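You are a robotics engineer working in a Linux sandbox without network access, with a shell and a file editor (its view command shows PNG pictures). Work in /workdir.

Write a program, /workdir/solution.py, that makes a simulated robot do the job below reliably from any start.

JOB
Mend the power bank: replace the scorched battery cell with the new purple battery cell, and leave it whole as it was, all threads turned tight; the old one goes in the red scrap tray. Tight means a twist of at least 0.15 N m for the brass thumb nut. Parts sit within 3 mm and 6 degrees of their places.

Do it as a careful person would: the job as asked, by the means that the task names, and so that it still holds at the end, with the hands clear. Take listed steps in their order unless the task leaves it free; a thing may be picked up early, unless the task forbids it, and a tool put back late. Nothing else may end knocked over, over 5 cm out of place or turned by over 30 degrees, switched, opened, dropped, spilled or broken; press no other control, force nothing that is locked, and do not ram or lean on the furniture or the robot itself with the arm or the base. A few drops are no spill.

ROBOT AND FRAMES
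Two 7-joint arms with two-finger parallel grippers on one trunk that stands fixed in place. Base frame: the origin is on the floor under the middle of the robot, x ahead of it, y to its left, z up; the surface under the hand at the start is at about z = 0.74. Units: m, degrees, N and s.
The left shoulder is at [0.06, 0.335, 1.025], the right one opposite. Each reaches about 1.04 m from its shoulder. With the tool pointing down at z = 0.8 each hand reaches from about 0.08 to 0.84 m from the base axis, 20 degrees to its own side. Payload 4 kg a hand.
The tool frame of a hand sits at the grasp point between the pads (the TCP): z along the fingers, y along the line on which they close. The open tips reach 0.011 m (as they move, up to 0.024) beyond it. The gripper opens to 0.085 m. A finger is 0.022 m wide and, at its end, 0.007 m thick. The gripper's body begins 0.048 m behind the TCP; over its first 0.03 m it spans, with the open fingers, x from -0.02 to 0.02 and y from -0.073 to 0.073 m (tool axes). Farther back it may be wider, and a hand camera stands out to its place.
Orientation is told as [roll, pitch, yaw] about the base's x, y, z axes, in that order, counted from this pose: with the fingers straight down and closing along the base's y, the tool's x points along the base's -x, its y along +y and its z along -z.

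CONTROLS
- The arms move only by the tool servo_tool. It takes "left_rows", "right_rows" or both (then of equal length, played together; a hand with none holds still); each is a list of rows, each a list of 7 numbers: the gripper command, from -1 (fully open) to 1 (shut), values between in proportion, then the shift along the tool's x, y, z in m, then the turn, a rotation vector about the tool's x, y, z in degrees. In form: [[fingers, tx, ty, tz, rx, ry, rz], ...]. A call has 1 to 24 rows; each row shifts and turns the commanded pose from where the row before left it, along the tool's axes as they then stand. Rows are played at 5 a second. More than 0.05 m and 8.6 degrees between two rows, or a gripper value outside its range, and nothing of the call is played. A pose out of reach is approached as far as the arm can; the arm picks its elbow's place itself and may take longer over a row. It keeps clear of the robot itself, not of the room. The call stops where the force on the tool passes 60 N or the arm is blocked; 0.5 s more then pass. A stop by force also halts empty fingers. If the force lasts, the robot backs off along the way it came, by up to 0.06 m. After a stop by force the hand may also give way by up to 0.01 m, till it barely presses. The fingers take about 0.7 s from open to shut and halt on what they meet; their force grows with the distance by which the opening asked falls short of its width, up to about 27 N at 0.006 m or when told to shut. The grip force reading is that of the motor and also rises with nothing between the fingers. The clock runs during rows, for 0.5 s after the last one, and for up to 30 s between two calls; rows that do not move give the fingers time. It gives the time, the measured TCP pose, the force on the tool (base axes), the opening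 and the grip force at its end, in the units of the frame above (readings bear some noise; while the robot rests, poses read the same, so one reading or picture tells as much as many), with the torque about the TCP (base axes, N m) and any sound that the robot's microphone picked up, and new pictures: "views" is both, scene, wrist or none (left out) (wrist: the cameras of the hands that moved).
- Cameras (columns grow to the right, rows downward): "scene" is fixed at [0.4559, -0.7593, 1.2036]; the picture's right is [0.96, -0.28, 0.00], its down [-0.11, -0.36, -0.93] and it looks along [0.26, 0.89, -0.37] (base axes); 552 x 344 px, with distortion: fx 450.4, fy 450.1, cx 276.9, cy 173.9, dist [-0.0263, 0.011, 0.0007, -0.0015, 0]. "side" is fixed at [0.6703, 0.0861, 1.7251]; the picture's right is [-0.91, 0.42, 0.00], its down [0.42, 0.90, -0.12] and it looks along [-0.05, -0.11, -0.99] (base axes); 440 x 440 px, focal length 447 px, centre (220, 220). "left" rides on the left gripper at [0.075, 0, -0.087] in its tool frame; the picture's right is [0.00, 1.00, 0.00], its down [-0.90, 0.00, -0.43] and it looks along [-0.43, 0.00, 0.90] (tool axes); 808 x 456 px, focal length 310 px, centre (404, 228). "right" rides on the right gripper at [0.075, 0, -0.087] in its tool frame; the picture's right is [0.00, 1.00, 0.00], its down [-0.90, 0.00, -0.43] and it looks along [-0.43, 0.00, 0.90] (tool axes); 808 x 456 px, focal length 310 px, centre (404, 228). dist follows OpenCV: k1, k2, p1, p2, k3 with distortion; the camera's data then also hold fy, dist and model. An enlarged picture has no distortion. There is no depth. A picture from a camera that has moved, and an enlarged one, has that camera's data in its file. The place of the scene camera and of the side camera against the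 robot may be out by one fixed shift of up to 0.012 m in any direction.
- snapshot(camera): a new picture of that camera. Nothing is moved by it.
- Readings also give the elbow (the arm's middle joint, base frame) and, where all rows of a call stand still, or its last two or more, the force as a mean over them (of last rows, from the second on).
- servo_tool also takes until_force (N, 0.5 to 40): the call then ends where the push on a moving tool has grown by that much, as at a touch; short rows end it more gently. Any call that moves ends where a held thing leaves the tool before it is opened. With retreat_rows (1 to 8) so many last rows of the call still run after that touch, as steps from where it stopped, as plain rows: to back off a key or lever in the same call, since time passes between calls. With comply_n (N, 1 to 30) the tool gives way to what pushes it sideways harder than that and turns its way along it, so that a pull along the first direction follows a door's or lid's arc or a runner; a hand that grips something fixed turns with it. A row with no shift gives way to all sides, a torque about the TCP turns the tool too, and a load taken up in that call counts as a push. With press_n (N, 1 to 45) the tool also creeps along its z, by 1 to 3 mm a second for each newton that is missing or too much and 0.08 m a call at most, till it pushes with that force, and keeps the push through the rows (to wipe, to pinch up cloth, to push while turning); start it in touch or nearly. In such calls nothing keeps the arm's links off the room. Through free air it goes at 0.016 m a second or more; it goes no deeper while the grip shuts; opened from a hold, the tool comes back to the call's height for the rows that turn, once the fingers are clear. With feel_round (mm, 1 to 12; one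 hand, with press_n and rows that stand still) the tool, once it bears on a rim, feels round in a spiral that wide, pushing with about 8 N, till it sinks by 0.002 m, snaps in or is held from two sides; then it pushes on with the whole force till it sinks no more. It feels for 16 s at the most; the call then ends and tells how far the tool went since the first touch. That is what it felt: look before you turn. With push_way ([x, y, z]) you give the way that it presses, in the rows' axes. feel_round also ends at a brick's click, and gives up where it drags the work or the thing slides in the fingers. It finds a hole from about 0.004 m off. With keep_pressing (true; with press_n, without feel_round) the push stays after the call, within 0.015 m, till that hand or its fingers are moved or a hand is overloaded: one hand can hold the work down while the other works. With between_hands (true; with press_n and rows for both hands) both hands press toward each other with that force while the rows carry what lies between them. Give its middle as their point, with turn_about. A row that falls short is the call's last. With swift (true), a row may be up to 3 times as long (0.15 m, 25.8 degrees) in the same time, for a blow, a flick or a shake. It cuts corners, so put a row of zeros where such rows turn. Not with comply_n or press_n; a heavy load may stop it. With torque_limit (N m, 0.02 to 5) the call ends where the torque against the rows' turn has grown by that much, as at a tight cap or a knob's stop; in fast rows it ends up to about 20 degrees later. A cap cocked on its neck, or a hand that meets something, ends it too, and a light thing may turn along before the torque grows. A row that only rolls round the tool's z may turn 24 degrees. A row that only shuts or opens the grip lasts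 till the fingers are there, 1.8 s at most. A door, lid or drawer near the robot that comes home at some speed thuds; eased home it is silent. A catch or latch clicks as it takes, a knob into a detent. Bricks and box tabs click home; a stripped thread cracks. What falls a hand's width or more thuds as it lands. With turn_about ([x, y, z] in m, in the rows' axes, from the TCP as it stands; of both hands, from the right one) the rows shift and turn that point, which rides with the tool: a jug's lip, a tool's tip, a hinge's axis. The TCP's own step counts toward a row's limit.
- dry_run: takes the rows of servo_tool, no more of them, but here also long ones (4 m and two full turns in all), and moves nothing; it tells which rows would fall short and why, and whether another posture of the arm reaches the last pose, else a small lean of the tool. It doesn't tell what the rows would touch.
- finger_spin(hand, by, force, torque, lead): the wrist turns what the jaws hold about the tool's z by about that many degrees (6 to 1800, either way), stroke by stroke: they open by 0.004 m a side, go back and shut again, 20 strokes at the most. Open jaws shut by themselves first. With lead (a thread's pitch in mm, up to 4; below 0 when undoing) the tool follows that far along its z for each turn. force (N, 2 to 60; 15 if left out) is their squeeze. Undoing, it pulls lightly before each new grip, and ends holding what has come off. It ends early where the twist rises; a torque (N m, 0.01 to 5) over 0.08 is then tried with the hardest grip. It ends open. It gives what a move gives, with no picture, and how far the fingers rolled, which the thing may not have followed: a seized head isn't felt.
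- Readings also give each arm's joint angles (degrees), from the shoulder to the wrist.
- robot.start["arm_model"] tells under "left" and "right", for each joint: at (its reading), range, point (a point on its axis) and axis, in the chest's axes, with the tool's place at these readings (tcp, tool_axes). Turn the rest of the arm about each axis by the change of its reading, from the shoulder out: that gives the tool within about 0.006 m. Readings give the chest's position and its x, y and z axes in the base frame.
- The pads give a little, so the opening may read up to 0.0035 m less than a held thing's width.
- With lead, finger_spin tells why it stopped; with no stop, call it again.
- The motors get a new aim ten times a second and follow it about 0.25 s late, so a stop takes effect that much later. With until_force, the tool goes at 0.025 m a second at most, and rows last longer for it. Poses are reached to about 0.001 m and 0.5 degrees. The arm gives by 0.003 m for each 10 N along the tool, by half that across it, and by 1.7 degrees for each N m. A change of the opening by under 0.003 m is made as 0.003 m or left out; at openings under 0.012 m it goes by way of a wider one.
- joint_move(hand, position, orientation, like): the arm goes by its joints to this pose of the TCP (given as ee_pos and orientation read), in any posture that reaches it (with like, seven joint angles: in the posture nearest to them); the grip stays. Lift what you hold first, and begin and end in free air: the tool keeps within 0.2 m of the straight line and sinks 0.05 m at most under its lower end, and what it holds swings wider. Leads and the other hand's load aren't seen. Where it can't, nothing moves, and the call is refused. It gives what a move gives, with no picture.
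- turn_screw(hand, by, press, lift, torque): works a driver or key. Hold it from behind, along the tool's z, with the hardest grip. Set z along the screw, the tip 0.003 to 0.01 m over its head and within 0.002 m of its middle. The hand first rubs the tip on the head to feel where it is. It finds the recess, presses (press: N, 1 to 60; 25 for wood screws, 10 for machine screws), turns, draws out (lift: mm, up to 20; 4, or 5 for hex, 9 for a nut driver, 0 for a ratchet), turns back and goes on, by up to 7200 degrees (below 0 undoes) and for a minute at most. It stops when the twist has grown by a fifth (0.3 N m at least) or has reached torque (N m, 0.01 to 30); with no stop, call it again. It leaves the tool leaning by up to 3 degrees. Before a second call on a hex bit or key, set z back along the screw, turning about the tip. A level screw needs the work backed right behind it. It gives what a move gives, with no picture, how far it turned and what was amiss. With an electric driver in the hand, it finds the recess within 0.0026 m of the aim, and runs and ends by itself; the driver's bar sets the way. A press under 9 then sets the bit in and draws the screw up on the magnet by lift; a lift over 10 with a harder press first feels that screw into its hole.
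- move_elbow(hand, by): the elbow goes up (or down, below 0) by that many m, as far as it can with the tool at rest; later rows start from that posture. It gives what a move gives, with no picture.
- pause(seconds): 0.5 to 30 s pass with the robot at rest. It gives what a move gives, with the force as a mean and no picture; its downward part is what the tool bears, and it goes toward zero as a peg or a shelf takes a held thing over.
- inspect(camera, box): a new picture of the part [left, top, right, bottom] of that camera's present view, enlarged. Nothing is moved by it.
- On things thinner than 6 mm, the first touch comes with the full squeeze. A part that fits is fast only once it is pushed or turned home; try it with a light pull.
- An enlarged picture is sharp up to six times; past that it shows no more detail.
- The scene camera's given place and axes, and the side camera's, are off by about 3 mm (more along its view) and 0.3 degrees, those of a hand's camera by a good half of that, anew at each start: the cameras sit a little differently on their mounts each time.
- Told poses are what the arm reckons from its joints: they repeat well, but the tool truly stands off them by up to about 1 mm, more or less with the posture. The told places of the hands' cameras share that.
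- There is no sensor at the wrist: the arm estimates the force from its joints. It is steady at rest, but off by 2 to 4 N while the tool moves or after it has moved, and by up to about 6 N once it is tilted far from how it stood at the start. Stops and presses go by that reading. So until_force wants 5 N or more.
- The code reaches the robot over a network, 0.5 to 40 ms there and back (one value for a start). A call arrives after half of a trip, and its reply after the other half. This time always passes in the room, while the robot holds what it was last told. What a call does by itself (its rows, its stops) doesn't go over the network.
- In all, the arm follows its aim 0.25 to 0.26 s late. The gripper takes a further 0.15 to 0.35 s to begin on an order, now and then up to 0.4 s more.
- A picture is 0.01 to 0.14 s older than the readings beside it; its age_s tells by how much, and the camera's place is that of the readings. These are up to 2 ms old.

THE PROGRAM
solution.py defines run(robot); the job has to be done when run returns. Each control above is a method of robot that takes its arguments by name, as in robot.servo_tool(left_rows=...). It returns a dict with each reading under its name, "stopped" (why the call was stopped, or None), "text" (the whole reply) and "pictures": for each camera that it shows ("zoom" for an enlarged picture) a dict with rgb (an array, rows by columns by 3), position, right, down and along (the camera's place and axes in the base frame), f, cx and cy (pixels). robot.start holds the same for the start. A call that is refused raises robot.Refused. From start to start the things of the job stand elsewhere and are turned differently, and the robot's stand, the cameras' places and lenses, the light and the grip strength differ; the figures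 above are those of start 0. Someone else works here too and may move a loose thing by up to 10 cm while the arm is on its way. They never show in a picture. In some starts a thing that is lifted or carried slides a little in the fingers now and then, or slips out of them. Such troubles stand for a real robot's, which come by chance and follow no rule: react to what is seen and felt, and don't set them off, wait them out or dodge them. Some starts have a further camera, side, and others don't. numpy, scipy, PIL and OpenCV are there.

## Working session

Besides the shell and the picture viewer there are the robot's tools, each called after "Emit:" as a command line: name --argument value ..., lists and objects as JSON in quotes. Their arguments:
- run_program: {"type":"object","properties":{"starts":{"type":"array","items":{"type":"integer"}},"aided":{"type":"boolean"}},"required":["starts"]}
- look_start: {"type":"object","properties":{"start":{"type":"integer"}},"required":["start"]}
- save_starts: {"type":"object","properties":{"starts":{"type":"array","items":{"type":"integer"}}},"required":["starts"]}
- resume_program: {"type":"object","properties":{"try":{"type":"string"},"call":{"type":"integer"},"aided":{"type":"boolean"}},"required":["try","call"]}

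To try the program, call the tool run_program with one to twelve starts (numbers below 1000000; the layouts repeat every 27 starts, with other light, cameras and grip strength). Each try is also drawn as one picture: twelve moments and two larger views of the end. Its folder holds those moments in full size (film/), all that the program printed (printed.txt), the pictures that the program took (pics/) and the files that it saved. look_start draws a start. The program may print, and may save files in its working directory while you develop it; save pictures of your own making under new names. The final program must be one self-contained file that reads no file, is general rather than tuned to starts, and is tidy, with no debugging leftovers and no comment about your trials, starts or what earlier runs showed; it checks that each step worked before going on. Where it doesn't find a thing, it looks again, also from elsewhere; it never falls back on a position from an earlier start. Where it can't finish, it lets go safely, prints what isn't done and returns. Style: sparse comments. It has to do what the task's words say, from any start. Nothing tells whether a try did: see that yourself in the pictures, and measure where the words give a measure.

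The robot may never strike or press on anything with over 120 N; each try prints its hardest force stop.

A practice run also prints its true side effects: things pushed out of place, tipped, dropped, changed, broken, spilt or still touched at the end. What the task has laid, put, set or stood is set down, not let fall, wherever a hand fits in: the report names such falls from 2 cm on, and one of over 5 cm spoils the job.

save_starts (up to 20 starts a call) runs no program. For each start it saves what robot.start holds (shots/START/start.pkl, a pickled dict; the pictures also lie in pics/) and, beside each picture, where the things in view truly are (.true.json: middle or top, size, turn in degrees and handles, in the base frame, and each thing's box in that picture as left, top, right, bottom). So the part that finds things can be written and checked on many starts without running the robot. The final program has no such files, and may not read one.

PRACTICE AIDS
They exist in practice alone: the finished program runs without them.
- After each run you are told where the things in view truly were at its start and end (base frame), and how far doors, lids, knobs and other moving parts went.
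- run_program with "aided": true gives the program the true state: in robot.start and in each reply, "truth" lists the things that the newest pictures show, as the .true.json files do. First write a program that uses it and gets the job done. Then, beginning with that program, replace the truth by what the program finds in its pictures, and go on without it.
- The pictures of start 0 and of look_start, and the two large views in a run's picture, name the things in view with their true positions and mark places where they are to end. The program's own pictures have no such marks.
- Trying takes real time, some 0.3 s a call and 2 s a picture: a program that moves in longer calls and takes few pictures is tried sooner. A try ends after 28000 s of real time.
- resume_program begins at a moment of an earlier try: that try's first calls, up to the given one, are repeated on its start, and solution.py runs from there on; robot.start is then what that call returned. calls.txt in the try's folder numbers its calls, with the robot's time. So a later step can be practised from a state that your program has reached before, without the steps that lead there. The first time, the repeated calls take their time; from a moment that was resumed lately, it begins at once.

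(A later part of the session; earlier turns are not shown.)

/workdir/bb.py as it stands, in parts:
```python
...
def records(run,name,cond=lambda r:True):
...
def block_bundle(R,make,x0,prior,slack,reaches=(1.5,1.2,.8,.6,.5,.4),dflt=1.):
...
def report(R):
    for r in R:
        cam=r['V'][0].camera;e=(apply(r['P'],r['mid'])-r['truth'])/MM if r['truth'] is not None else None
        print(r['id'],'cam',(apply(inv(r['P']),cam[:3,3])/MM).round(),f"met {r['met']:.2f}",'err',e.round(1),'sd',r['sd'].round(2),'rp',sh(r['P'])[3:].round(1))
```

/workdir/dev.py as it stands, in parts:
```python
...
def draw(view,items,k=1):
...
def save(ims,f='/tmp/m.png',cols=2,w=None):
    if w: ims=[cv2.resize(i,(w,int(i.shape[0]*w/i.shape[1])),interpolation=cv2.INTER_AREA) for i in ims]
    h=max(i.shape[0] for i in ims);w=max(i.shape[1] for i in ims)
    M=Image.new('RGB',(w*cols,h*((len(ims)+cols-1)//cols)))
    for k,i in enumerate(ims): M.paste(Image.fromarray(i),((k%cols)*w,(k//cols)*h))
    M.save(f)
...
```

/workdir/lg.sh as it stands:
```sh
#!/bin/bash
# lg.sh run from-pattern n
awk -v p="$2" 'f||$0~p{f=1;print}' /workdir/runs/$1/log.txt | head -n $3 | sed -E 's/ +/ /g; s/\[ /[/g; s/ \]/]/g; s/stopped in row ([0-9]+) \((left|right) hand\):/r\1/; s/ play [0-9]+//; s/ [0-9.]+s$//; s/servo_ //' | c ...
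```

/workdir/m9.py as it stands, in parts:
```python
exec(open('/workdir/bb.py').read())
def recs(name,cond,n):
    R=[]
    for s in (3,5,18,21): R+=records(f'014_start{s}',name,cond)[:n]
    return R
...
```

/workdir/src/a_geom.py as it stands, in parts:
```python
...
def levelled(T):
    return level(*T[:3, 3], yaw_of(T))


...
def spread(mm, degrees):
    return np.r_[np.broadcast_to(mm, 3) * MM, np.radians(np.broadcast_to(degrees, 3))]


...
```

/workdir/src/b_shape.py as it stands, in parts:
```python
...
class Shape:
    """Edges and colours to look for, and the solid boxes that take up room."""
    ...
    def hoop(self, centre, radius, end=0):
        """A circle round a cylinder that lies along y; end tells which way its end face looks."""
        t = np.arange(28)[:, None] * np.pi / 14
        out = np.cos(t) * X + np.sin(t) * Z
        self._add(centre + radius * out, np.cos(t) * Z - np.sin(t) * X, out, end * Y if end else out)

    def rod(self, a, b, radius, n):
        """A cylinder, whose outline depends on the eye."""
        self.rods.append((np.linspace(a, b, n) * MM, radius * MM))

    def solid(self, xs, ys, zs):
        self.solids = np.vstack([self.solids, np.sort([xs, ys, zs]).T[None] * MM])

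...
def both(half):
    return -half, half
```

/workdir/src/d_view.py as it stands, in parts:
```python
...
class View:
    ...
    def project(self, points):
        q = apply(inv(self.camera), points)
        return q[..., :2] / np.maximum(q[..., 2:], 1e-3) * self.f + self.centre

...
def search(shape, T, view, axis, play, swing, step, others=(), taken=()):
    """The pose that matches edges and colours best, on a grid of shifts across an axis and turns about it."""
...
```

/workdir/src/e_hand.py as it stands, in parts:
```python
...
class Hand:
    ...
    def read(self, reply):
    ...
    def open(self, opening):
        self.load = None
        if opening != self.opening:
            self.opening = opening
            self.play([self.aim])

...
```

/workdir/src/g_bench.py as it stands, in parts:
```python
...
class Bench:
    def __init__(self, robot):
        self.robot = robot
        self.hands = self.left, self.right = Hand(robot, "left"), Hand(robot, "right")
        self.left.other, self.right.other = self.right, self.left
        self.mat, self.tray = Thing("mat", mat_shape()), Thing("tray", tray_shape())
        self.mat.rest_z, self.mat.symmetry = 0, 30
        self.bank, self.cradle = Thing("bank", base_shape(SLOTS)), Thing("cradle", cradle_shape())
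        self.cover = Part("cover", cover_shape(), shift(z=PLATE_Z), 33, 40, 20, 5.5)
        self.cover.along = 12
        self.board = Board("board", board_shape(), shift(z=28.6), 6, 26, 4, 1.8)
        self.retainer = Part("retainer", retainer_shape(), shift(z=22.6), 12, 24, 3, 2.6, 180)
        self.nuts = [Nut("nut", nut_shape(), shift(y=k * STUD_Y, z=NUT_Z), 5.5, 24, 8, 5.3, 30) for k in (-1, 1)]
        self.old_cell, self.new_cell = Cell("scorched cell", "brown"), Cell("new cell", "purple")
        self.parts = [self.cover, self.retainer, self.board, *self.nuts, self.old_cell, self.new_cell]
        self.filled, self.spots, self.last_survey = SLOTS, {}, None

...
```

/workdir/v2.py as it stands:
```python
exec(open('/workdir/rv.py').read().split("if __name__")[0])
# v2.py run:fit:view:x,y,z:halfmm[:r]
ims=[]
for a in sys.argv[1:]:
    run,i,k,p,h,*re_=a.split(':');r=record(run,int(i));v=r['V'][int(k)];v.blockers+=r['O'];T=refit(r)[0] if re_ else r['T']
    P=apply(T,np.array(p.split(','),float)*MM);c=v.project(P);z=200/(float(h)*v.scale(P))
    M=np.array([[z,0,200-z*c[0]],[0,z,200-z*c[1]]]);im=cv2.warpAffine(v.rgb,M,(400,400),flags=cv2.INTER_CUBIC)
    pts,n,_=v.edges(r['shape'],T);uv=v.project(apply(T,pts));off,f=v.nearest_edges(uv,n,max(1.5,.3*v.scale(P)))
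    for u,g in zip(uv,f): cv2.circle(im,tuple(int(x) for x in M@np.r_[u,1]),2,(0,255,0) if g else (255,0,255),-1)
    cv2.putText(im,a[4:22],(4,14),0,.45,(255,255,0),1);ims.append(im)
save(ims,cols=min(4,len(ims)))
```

View /tmp/m.png

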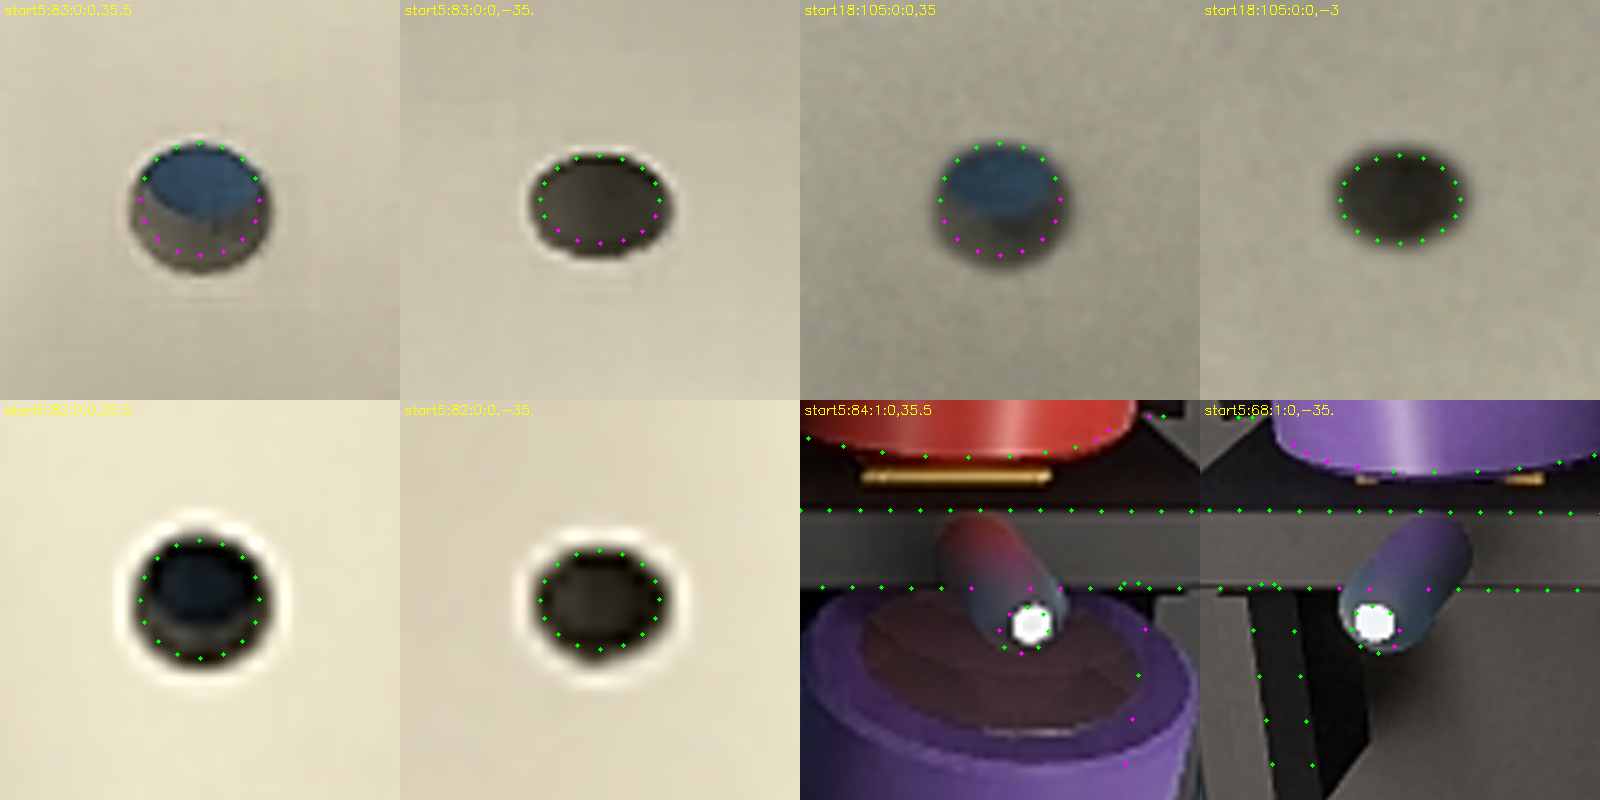

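```bash
cd /workdir && grep -n "fit#" runs/014_start3/log.txt | sed -E 's/ +/ /g' | sed -n '/fit#146/,/fit#158/p' | grep retainer | cut -c1-175; grep -B1 "nut does not lie" runs/014_start18/log.txt | sed -E 's/ +/ /g'| cut -c1-175| head -2; ./lg.sh 014_start3 "finger|by" 12 170; python v2.py 014_start3:34:0:0,0,8:22 014_start3:35:0:0,0,8:22 014_start3:38:0:0,0,8:22 014_start3:46:0:0,0,8:22 014_start3:146:0:0,0,3:130 014_start3:146:0:0,35,3:20 014_start18:34:0:0,0,8:22 014_start5:35:0:0,0,8:22
```

```text
633:[ 376 803.6] fit#146 retainer pic [60] play 9 score 0.42 [765.41 190.17 746.89 -0.52 -0.49 -0.11] moved [ 1.49 0.52 0.73 0.08 -0. 0.26] ERR [-0.6 0.2 1.9] yaw -0.1 tilt 0 
645:[ 380 809.8] fit#151 retainer pic [61] play 9 score 1.00 [763.6 189.77 746.3 -0.7 -0.61 -0.32] moved [-0.32 0.11 0.16 -0.11 -0.12 0.05] ERR [-2.4 -0.2 1.3] yaw -0.3 tilt 0
658:[ 383 815.9] fit#156 retainer pic [62] play 9 score 0.40 [765.32 190.1 746.81 -0.62 -0.61 -0.07] moved [ 1.72 0.33 0.5 0.08 -0. 0.25] ERR [-0.7 0.1 1.8] yaw -0.1 tilt 0 0.
[ 92 254.1] fit#38 nut pic [17] play 9 score 0.42 [ 550.74 -132.62 742.42 0.12 0.21 -1.67] moved [-1.42 0.18 0.52 -0. 0.02 -1.46] ERR [-2.2 0.4 -2.1] yaw 25.3 tilt 0 0.1s
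[ 92 254.1] !! set_down the nut does not lie where it was put
[74 225.8] R finger 0 {'by': -720} [654.5 -61. 818.3] [-0.2, -0.1, 11.4] F [-2.0, -0.2, -2.8] gap 24.4 q7 167.8 it has come off its thread and is still held -360.0 
[75 227.5] R 6 {'until_force': 12} [654.8 -61. 832.3] [-0.2, -0.1, 11.4] F [-3.2, 0.3, -2.2] gap 24.4 q7 167.7 
[76 228.6] L 1 [654.5 144.5 786.2] [-0.1, -5.2, -89.9] F [-0.1, 4.1, 1.1] gap 50.4 q7 -95.9 
[77 230.1] L 4 [654.2 144.6 836.7] [-0.1, -5.1, -89.9] F [-0.4, 2.9, 0.5] gap 50.4 q7 -96.8 
[77 230.1] >> park right
[77 230.1] >> set_down right
[78 233.4] L 14 [438.1 399.7 979.6] [0.4, 0.1, -179.8] F [1.2, 1.4, 1.1] gap 50.4 q7 8.8 
[79 238.8] R 24 [649.7 -90.4 827.4] [-0.2, -0.1, -168.0] F [-1.9, 0.2, -0.4] gap 24.4 q7 8.4 
[80 242.7] R 17 [648.1 -107.6 801.8] [0.1, 0.0, 90.2] F [-1.4, 1.5, -1.9] gap 24.4 q7 -83.0 
[80 242.7] >> lower
[81 245.7] R 11 {'until_force': 6} [648.4 -107.1 769.4] [0.1, 0.0, 90.2] F [-1.5, 1.5, -0.4] gap 24.4 q7 -82.4 r11 TOUCH 
[81 245.7] -> lower -0.048265612772047106
```

View /tmp/m.png

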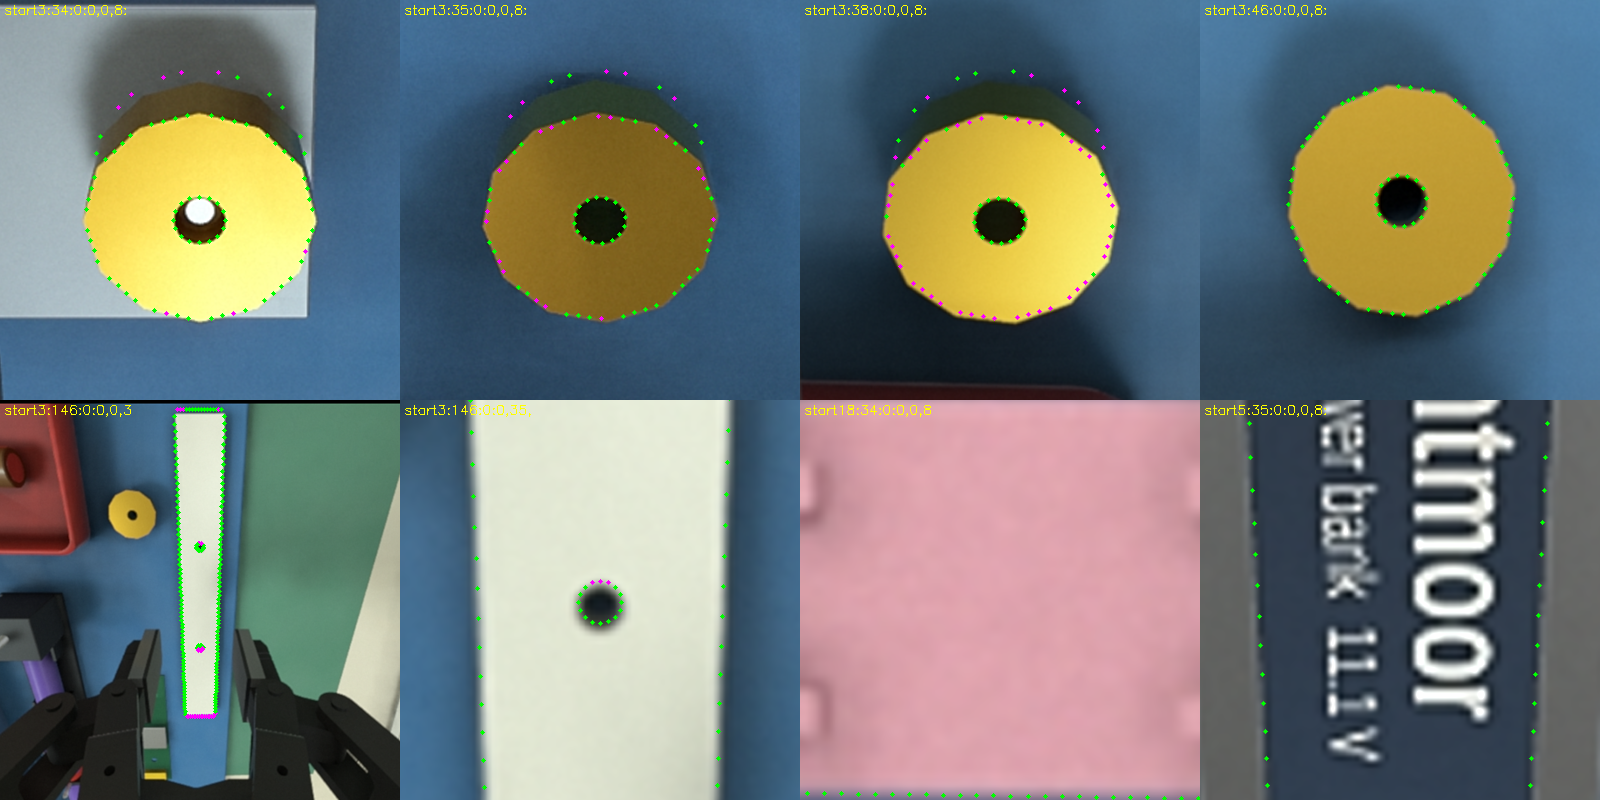

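```bash
cd /workdir && cat > m8.py <<'E'
exec(open('/workdir/bb.py').read())
R=[]
for s in (3,5,18,21): R+=records(f'014_start{s}','new cell',lambda r:r['score']>.55 and abs(sh(r['T'])[3])<4 and r['views'][0][1][2,3]<1.0)[:5]
for r in R:
    r['anchor']=levelled(r['T']);r['anchor'][2,3]=r['truth'][2]-.0008
    if len(r['V'])==2: r['anchor'][:3,:3]=r['T0'][:3,:3]
def make(x,r):
    shape=Shape();shape.rod((0,-22,0),(0,29,0),x['r'],24);shape.rod((0,-30,0),(0,-25.5,0),x['rr'],4)
    shape.hoop((0,x['h0'],0),x['r0'],-1);shape.hoop((0,x['h1'],0),x['rr']);shape.hoop((0,31.85,0),x['r2'],1)
    shape.hoop((0,x['hn'],0),x['rn'],-1)
    shape.solid(both(8.5), both(31), both(2.5));shape.solid(both(2.5), both(31), both(8.5));shape.solid(both(6.2), both(31), both(6.2))
    return shape
x=block_bundle(R,make,dict(r=9.25,rr=9.35,r0=9.1,r2=9,h0=-31.6,h1=-24.3,hn=-32.8,rn=3.4),{},lambda r:spread((8,8,1),(2,.1,8)),reaches=(1.5,1.2,.8,.6,.5,.4));report(R)
ims=[]
for r in R:
    if len(r['V'])==2 and len(ims)<4 and r['id'][-3:] in('124','#67','#74','#51'):
        v=r['V'][0];c=v.project(r['P'][:3,3]);ims.append(draw(v,[(make(x,r),r['P'])],2.2)[150:,int(c[0]*2.2)-180:int(c[0]*2.2)+180])
save(ims,cols=4)
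E
time python m8.py
```

```text
r=9.34(0.02) rr=9.37(0.02) r0=8.61(0.04) r2=9.26(0.05) h0=-32.06(0.14) h1=-24.48(0.13) hn=-32.93(0.14) rn=3.43(0.02)
_start3#123 cam [  4. -68. 163.] met 0.91 err [-0.6  0.7 -0.3] sd [0.03 0.1  0.27] rp [-0.  -0.  78.2]
_start3#124 cam [ -1. -74. 112.] met 0.91 err [-0.   1.4  0. ] sd [0.03 0.09 0.16] rp [1.  0.2 0. ]
_start3#126 cam [ -1. -72. 113.] met 0.91 err [0.  2.  0.2] sd [0.03 0.09 0.15] rp [1.6 0.2 0.2]
_start3#128 cam [ -1. -70. 114.] met 0.90 err [-0.1  1.2 -0.1] sd [0.03 0.08 0.16] rp [ 1.9  0.  -0.2]
_start5#66 cam [ -1. -79. 153.] met 0.94 err [-0.8  1.1 -1.2] sd [0.03 0.11 0.25] rp [ 0.  -0.  18.1]
_start5#67 cam [  0. -71. 110.] met 0.91 err [-0.3  1.5 -1.2] sd [0.04 0.09 0.15] rp [ 1.5 -0.1  0.4]
start18#73 cam [  3. -74. 158.] met 0.95 err [-1.1 -1.1 -1.3] sd [0.03 0.11 0.26] rp [  0.   -0.  122.9]
start18#74 cam [ -1. -70. 110.] met 0.92 err [ 0.5  0.9 -1.3] sd [0.05 0.1  0.17] rp [2.1 0.  0.4]
start18#76 cam [  0. -73. 159.] met 0.92 err [ 0.2  0.7 -0.8] sd [0.03 0.11 0.26] rp [-0.1  0.  -0.3]
start18#88 cam [  0. -51. 120.] met 0.68 err [-0.8  0.9 -1.1] sd [0.05 0.08 0.2 ] rp [-0.1  0.1 -0.4]
start21#50 cam [  1. -77. 163.] met 0.94 err [-0.   1.3 -1.2] sd [0.03 0.12 0.27] rp [-0.1 -0.  20.1]
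start21#51 cam [  1. -74. 116.] met 0.93 err [ 0.3  1.4 -0.6] sd [0.03 0.09 0.16] rp [ 1.8  0.1 -0.2]
start21#53 cam [  1. -72. 117.] met 0.91 err [-0.2  1.  -0.9] sd [0.04 0.09 0.16] rp [2.2 0.3 0. ]
start21#72 cam [  1. -60. 117.] met 0.84 err [ 0.   0.9 -0.4] sd [0.04 0.07 0.17] rp [ 1.5 -0.3  0.7]
start21#74 cam [  1. -51. 120.] met 0.76 err [ 0.4  1.7 -0.8] sd [0.04 0.05 0.18] rp [ 5.  -0.3 -0.2]
real	0m3.896s
user	0m3.776s
sys	0m0.318s
```

View /tmp/m.png

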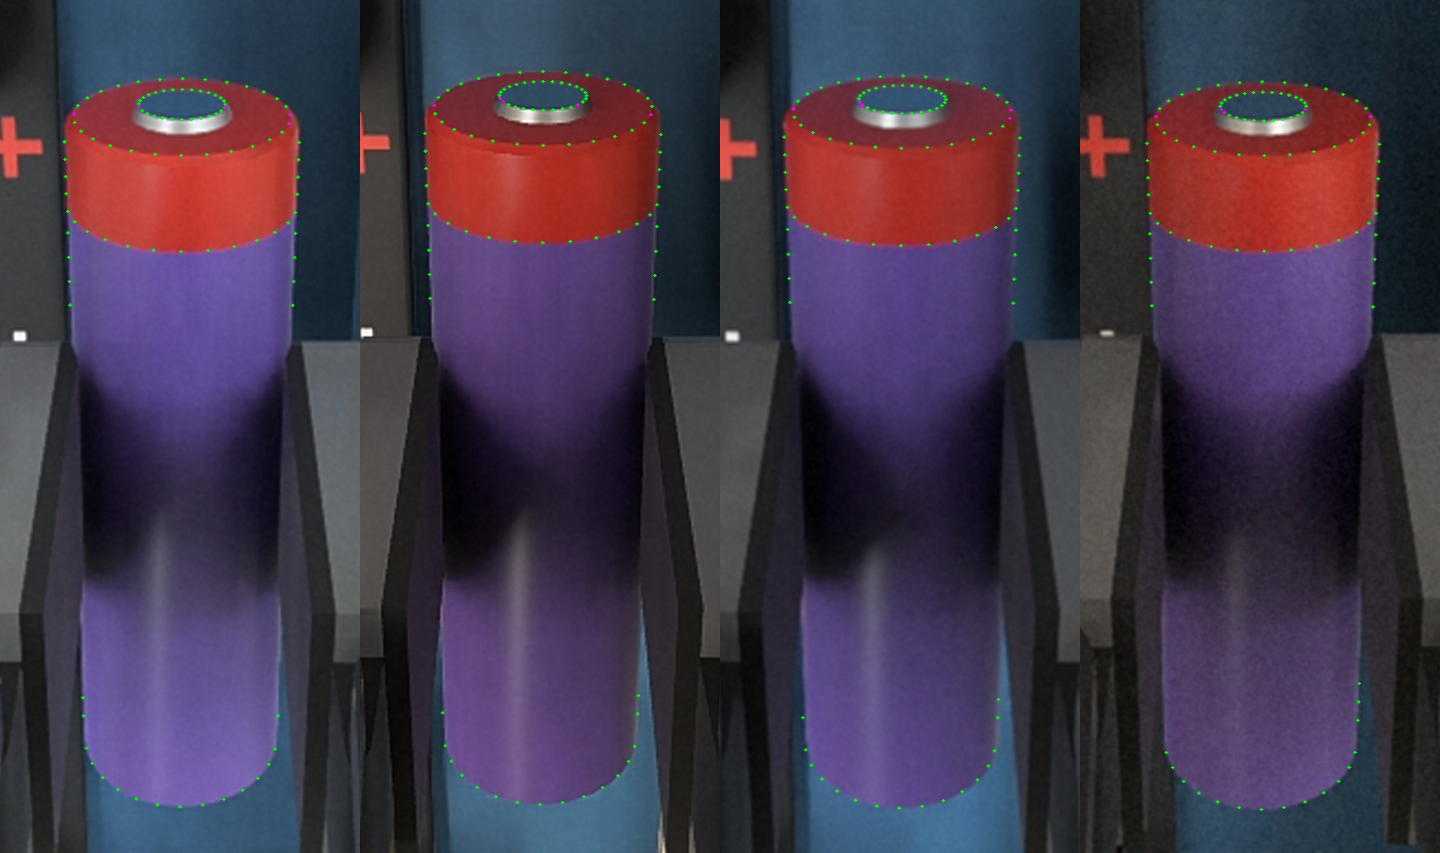

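```bash
cd /workdir && ./lg.sh 014_start5 ">> press_bank" 45 150 | grep -v "fit#"; ./lg.sh 014_start18 "289 " 4 150
```

```text
[202 483.0] >> press_bank right
[203 484.1] R 1 [439.7 -401. 979.2] [-0.5, -0.1, -179.8] F [2.7, 0.4, -0.3] gap 29.3 q7 20.0 
[204 487.7] R 15 [653. -51.6 822.8] [-1.0, 43.0, -90.2] F [-1.1, 0.0, 0.8] gap 29.3 q7 106.9 
[206 489.2] R 3 [652.6 -51.5 793.6] [-0.1, 43.2, -89.7] F [1.1, -1.8, 1.3] gap 29.3 q7 110.7 
[207 490.1] R 2 [654.9 -52.8 793.7] [-0.6, 42.5, -90.6] F [0.4, -1.1, 1.5] gap 29.3 q7 109.3 
[208 491.0] R 2 [653.8 -52.4 792.3] [0.0, 42.2, -89.7] F [0.7, -1.4, 1.5] gap 29.3 q7 109.8 
[209 491.9] R 2 [654.9 -53.4 793.] [-0.2, 42.7, -90.3] F [0.3, -0.5, 0.9] gap 29.3 q7 110.0 
[209 491.9] >> lower
[210 494.0] R 9 {'until_force': 6} [655.1 -53.1 773.7] [-0.2, 42.8, -90.3] F [-0.2, -0.7, 3.1] gap 29.3 q7 111.2 r8 TOUCH 
[211 495.5] R 6 {'until_force': 9} [654.7 -53.3 773.7] [-0.3, 42.8, -90.4] F [-0.3, -1.0, 3.2] gap 29.3 q7 111.1 r5 TOUCH 
[211 495.5] -> lower 2.984611128225345
[212 497.0] R 5 [654.8 -53.3 773.6] [0.0, 42.9, -90.2] F [-0.7, -1.9, 7.8] gap 29.3 q7 111.4 
[212 497.0] >> close_on scorched cell
[212 497.0] >> choose_grip scorched cell
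[212 497.0] grip 7.1 left [0. 1.13 18.69 180. 6. 90.] 28
[213 498.8] L 1 [439.7 400. 979.9] [0.1, 0.2, -179.9] F [-0.3, 0.0, 2.3] gap 28.5 q7 -5.1 
[214 502.9] L 14 [655.8 16.9 824.3] [0.3, -5.3, -90.0] F [-0.3, -1.6, 2.1] gap 28.5 q7 -117.2 
[216 504.4] L 3 [656.7 14.8 801.2] [0.1, -5.8, -90.0] F [0.3, 0.9, 3.4] gap 28.5 q7 -116.9 
[217 505.3] L 2 [654.7 12.4 800.] [-0.1, -6.2, -90.0] F [-1.0, 1.0, 2.2] gap 28.5 q7 -116.8 
[218 506.2] L 2 [654.9 13.5 799.2] [-0.3, -5.5, -89.9] F [-0.2, 1.0, 2.9] gap 28.5 q7 -117.1 
[219 507.1] L 2 [654.5 12.5 801.] [-0.5, -6.0, -90.4] F [-0.9, 1.8, 2.4] gap 28.5 q7 -116.4 
[220 509.2] L 8 {'until_force': 6} [654.7 10.1 775.] [-0.5, -6.0, -90.4] F [0.2, 0.8, 3.0] gap 28.5 q7 -116.3 
[221 510.6] L 1 [654.6 9.9 775.3] [-0.1, -6.2, -90.4] F [-0.7, 0.4, 2.3] gap 18.3 q7 -116.3 
[222 513.3] L 11 [654.6 10.4 798.1] [-0.2, -6.2, -90.4] F [-0.9, 1.5, 1.2] gap 18.3 q7 -117.0 
[222 513.3] text: heard: pop
[223 514.6] R 4 [654.2 -52.9 819.3] [-0.3, 42.7, -90.3] F [0.7, 1.1, -0.6] gap 29.3 q7 107.4 
[224 515.8] R 3 [654.5 -53. 823.1] [-0.2, 42.7, -90.3] F [1.3, 1.2, -0.6] gap 29.3 q7 107.2 
[225 519.3] R 15 [440.2 -400.1 979.7] [-0.2, 0.4, -179.9] F [3.0, -1.9, 1.4] gap 29.3 q7 19.1 
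[226 521.1] L 3 [655.3 10.1 815.2] [-0.2, -6.2, -90.4] F [0.0, 2.0, 1.6] gap 17.9 q7 -117.0 
[227 525.8] L 21 [737. 198.7 822.2] [0.2, -5.9, 119.8] F [0.0, 1.2, 2.7] gap 17.9 q7 41.3 
[228 525.8] >> set_down left
[229 527.7] L 3 [738.7 198.7 800.7] [0.2, -5.9, 119.9] F [0.7, 0.7, 3.7] gap 17.9 q7 40.9 
[229 527.7] >> lower
[230 530.4] L 9 {'until_force': 6} [737.8 198.8 775.5] [0.1, -6.0, 119.9] F [-1.2, -0.3, 6.1] gap 17.9 q7 40.2 r9 TOUCH 
[230 530.4] -> lower -2.007037251908317
[231 531.5] L 1 [737.8 198.8 775.4] [0.1, -6.0, 119.9] F [-1.2, -0.3, 5.5] gap 28.1 q7 40.2 
[232 532.9] L 4 [738.7 198.9 825.2] [0.1, -5.9, 119.9] F [-1.7, -0.9, 1.7] gap 28.1 q7 41.9 
[233 532.9] >> load_cell
[233 532.9] >> choose_grip new cell
[233 532.9] grip 7.4 right [-0. -0. 18.7 180. 0. -90.] 28
[233 532.9] >> close_on new cell
[289 625.8] L 6 {'until_force': 20} [554.3 63.6 778.2] [-0.1, 10.4, 90.4] F [-6.3, 1.6, 17.7] gap 18.5 q7 50.8 
[289 625.8] text: heard: snap
[289 625.8] -> lower 0.32336957132417243
[290 627.4] L 1 [554.1 63.8 778.1] [0.0, 10.4, 90.4] F [-2.5, -0.7, 0.9] gap 28.1 q7 50.8 
```

```bash
cd /workdir && python - <<'E'
import re,glob
for f in sorted(glob.glob('runs/014_*/log.txt')):
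    L=open(f).read().split('\n');n=0;ctx=''
    for a,b in zip(L,L[1:]):
        if '>> ' in a and 'lower' not in a and 'choose' not in a: ctx=a.split('>> ')[1]
        if "'until_force': 6" in a:
            n+=1
            if "'until_force': 9" in b:
                z=lambda s:float(re.search(r"\} +\[([^\]]*)\]",s)[1].split()[2])
                if z(a)-z(b)>.8: print(f[5:16],a[:13],ctx,z(a),z(b))
    print(n, set(re.findall(r'heard: .*',open(f).read())))
E
grep -h "text:" runs/014_*/log.txt | sed -E 's/^.*text://' | cut -c1-150 | sort | uniq -c | sort -rn | head -12; cat fake.py | head -80
```

```text
014_start18 [ 287  622.2] line_up left 791.9 780.9
21 {'heard: pop', 'heard: snap'}
014_start21 [ 246  535.9] line_up right 796.8 792.1
014_start21 [ 257  547.2] line_up right 791.8 788.3
014_start21 [ 293  605.5] line_up right 790.6 785.1
014_start21 [ 304  616.8] line_up right 785.2 784.4
24 {'heard: pop'}
39 {'heard: pop'}
014_start5/ [ 264  585.2] line_up right 796.5 785.6
65 {'heard: pop'}
      4  heard: pop
      1  heard: snap
import sys,time
exec(open('/workdir/dev.py').read())
def layout(k):
    seen={}
    for f in glob.glob(f'/workdir/shots/{k}/pics/*.true.json'):
        for t in json.load(open(f))['things']:
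            if 'centre' in t: seen[t['name']]=t
    b=seen['power bank cover']['centre'];P={}
    P['bank']=level(b[0],b[1],MAT_Z);P['mat']=level(b[0]+.01,b[1],MAT_Z);P['cradle']=level(b[0]+.07,b[1]-.2,MAT_Z)
    t=seen.get('red scrap tray',dict(centre=[b[0]+.082,b[1]+.19],yaw=-90));P['tray']=level(*t['centre'][:2],MAT_Z,t['yaw']+90)
    t=seen['purple battery cell'];P['new cell']=level(*t['centre'],t['yaw']+90)
    return P
class Fake:
    class Refused(Exception): pass
    def __init__(s,k):
        s.start=pickle.load(open(f'/workdir/shots/{k}/start.pkl','rb'));s.r=dict(s.start);s.t=0;s.T={};s.width=0;s.maxs=0
        for n in('left','right'):
            s.T[n]=pose(s.r[n+'_ee_pos'],Rotation.from_euler('xyz',s.r[n+'_orientation'],degrees=True).as_matrix())@DOWN
        s.yaw={}
    def rep(s,**k):
        for n,T in s.T.items():
            s.r[n+'_ee_pos']=list(T[:3,3]);s.r[n+'_orientation']=list(Rotation.from_matrix((T@DOWN)[:3,:3]).as_euler('xyz',degrees=True))
            if n in s.yaw: s.r[n+'_joint angles']=[0]*6+[(s.yaw[n]-200)*.8 if n=='right' else (160-s.yaw[n])*.8]
        return {**s.r,'text':'','stopped':None,'time':s.t,**k}
    def joint_move(s,hand,position,orientation,like):
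        s.T[hand]=tool_pose(position,orientation[2]);s.yaw[hand]=orientation[2];s.t+=14;return s.rep()
    def servo_tool(s,left_rows=None,right_rows=None,**k):
        n,rows=('left',left_rows) if left_rows else ('right',right_rows);assert 1<=len(rows)<=24
        for r in rows:
            assert np.linalg.norm(r[1:4])<=.05 and (np.linalg.norm(r[4:])<=8.6 or (np.linalg.norm(r[4:6])<1e-6 and abs(r[6])<24)) and -1<=r[0]<=1,r
            s.T[n]=s.T[n]@twist(np.r_[r[1:4],np.radians(r[4:])]);s.yaw[n]+=wrap(attitude(s.T[n])[0]-s.yaw[n])
            assert abs(s.yaw[n]-(200 if n=='right' else 160))<165,s.yaw
            h=getattr(job,n);st=h.stretch(s.T[n]);s.maxs=max(s.maxs,st)
            if st>.735: print('   OUT OF REACH',n,sh(s.T[n]),round(st,3))
        g=(1-rows[-1][0])/2*85;s.r[n+'_finger_gap']=(max(g,(h.load and h.grip.width) or s.widths.get(n,0)) if g==0 else g)*MM
        s.t+=.2*len(rows)+.6;return s.rep()
    def finger_spin(s,hand,by,**k):
        s.t+=50
        if by>0: s.r[hand+'_finger_gap']=.036;return s.rep(stopped='the twist rose to the torque asked for')
        return s.rep()
class V:
    def colour_match(s,*a): return 1
    def share(s,c,p): return float(np.linalg.norm(p.mean(0)[:2]-job.bank.pose[:2,3])>.03)
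def look(s,*a): global npic;npic+=1;return V()
Hand.look=look;Hand.calibrate=lambda s:True
def lower(s,target,forces=0): s.feel(target);return 0
Hand.lower=lower
def fit(shape,T,views,play,*a,**k):
    if play>100:
        for t in [job.mat,job.bank,job.tray,job.cradle,job.new_cell]:
            if t.shape is shape: return P[t.name],1
        if shape is job.cover.shape: return P['bank']@job.cover.seat,1
    return T,1
cg=Job.choose_grip
def choose(s,part,grips):
    t=time.time();r=cg(s,part,grips)
    if r[1]:
        robot.widths[r[1].hand.name]=r[1].width
        if V1 or r[0]<4 or part is s.new_cell: print('   grip',part.name,round(r[0],1),r[1].hand.name,'cost',round(r[1].cost,1),'yaw/lean',round(attitude(part.pose@r[1].tool)[0]),np.degrees(attitude(part.pose@r[1].tool)[1]),r[1].opening,f'{time.time()-t:.1f}s')
    else: print('   no grip',part.name)
    return r
Job.choose_grip=choose
def plan_view(job,extra):
    im=np.full((640,420,3),235,np.uint8)
    def px(p): q=apply(inv(job.mat.pose),p);return np.c_[q[:,0]*1000+150,320-q[:,1]*1000].astype(np.int32)
    def poly(s,T,c,fill=True):
        h=cv2.convexHull(px(apply(T,s.skin(1))));cv2.fillConvexPoly(im,h,c) if fill else cv2.polylines(im,[h],True,c)
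    poly(job.mat.outline(),job.mat.pose,(120,160,220))
    for t,c in((job.bank,(40,40,40)),(job.tray,(200,40,40)),(job.cradle,(240,170,190)),(job.new_cell,(140,60,200))): poly(t.outline(),t.pose,c)
    for p,(T,z) in job.spots.items(): poly(p.outline(),T,dict(cover=(150,150,150),retainer=(255,255,240),board=(30,130,60),nut=(230,200,0))[p.name]);poly(*z,(0,0,0),False)
    cv2.putText(im,extra,(5,20),0,.7,(0,0,0),2);return im
pl=Job.plan_places
def plan(s):
    t=time.time();pl(s);ims.append(plan_view(s,str(k)));print(f'   plan {time.time()-t:.1f}s',len(s.spots))
Job.plan_places=plan
ims=[];V1=len(sys.argv)==2
for k in map(int,sys.argv[1:]) if len(sys.argv)>1 else range(27):
    P=layout(k);robot=Fake(k);robot.widths={};job=Job(robot);npic=0;print('layout',k)
    for name,step in job.steps():
        try: step()
```

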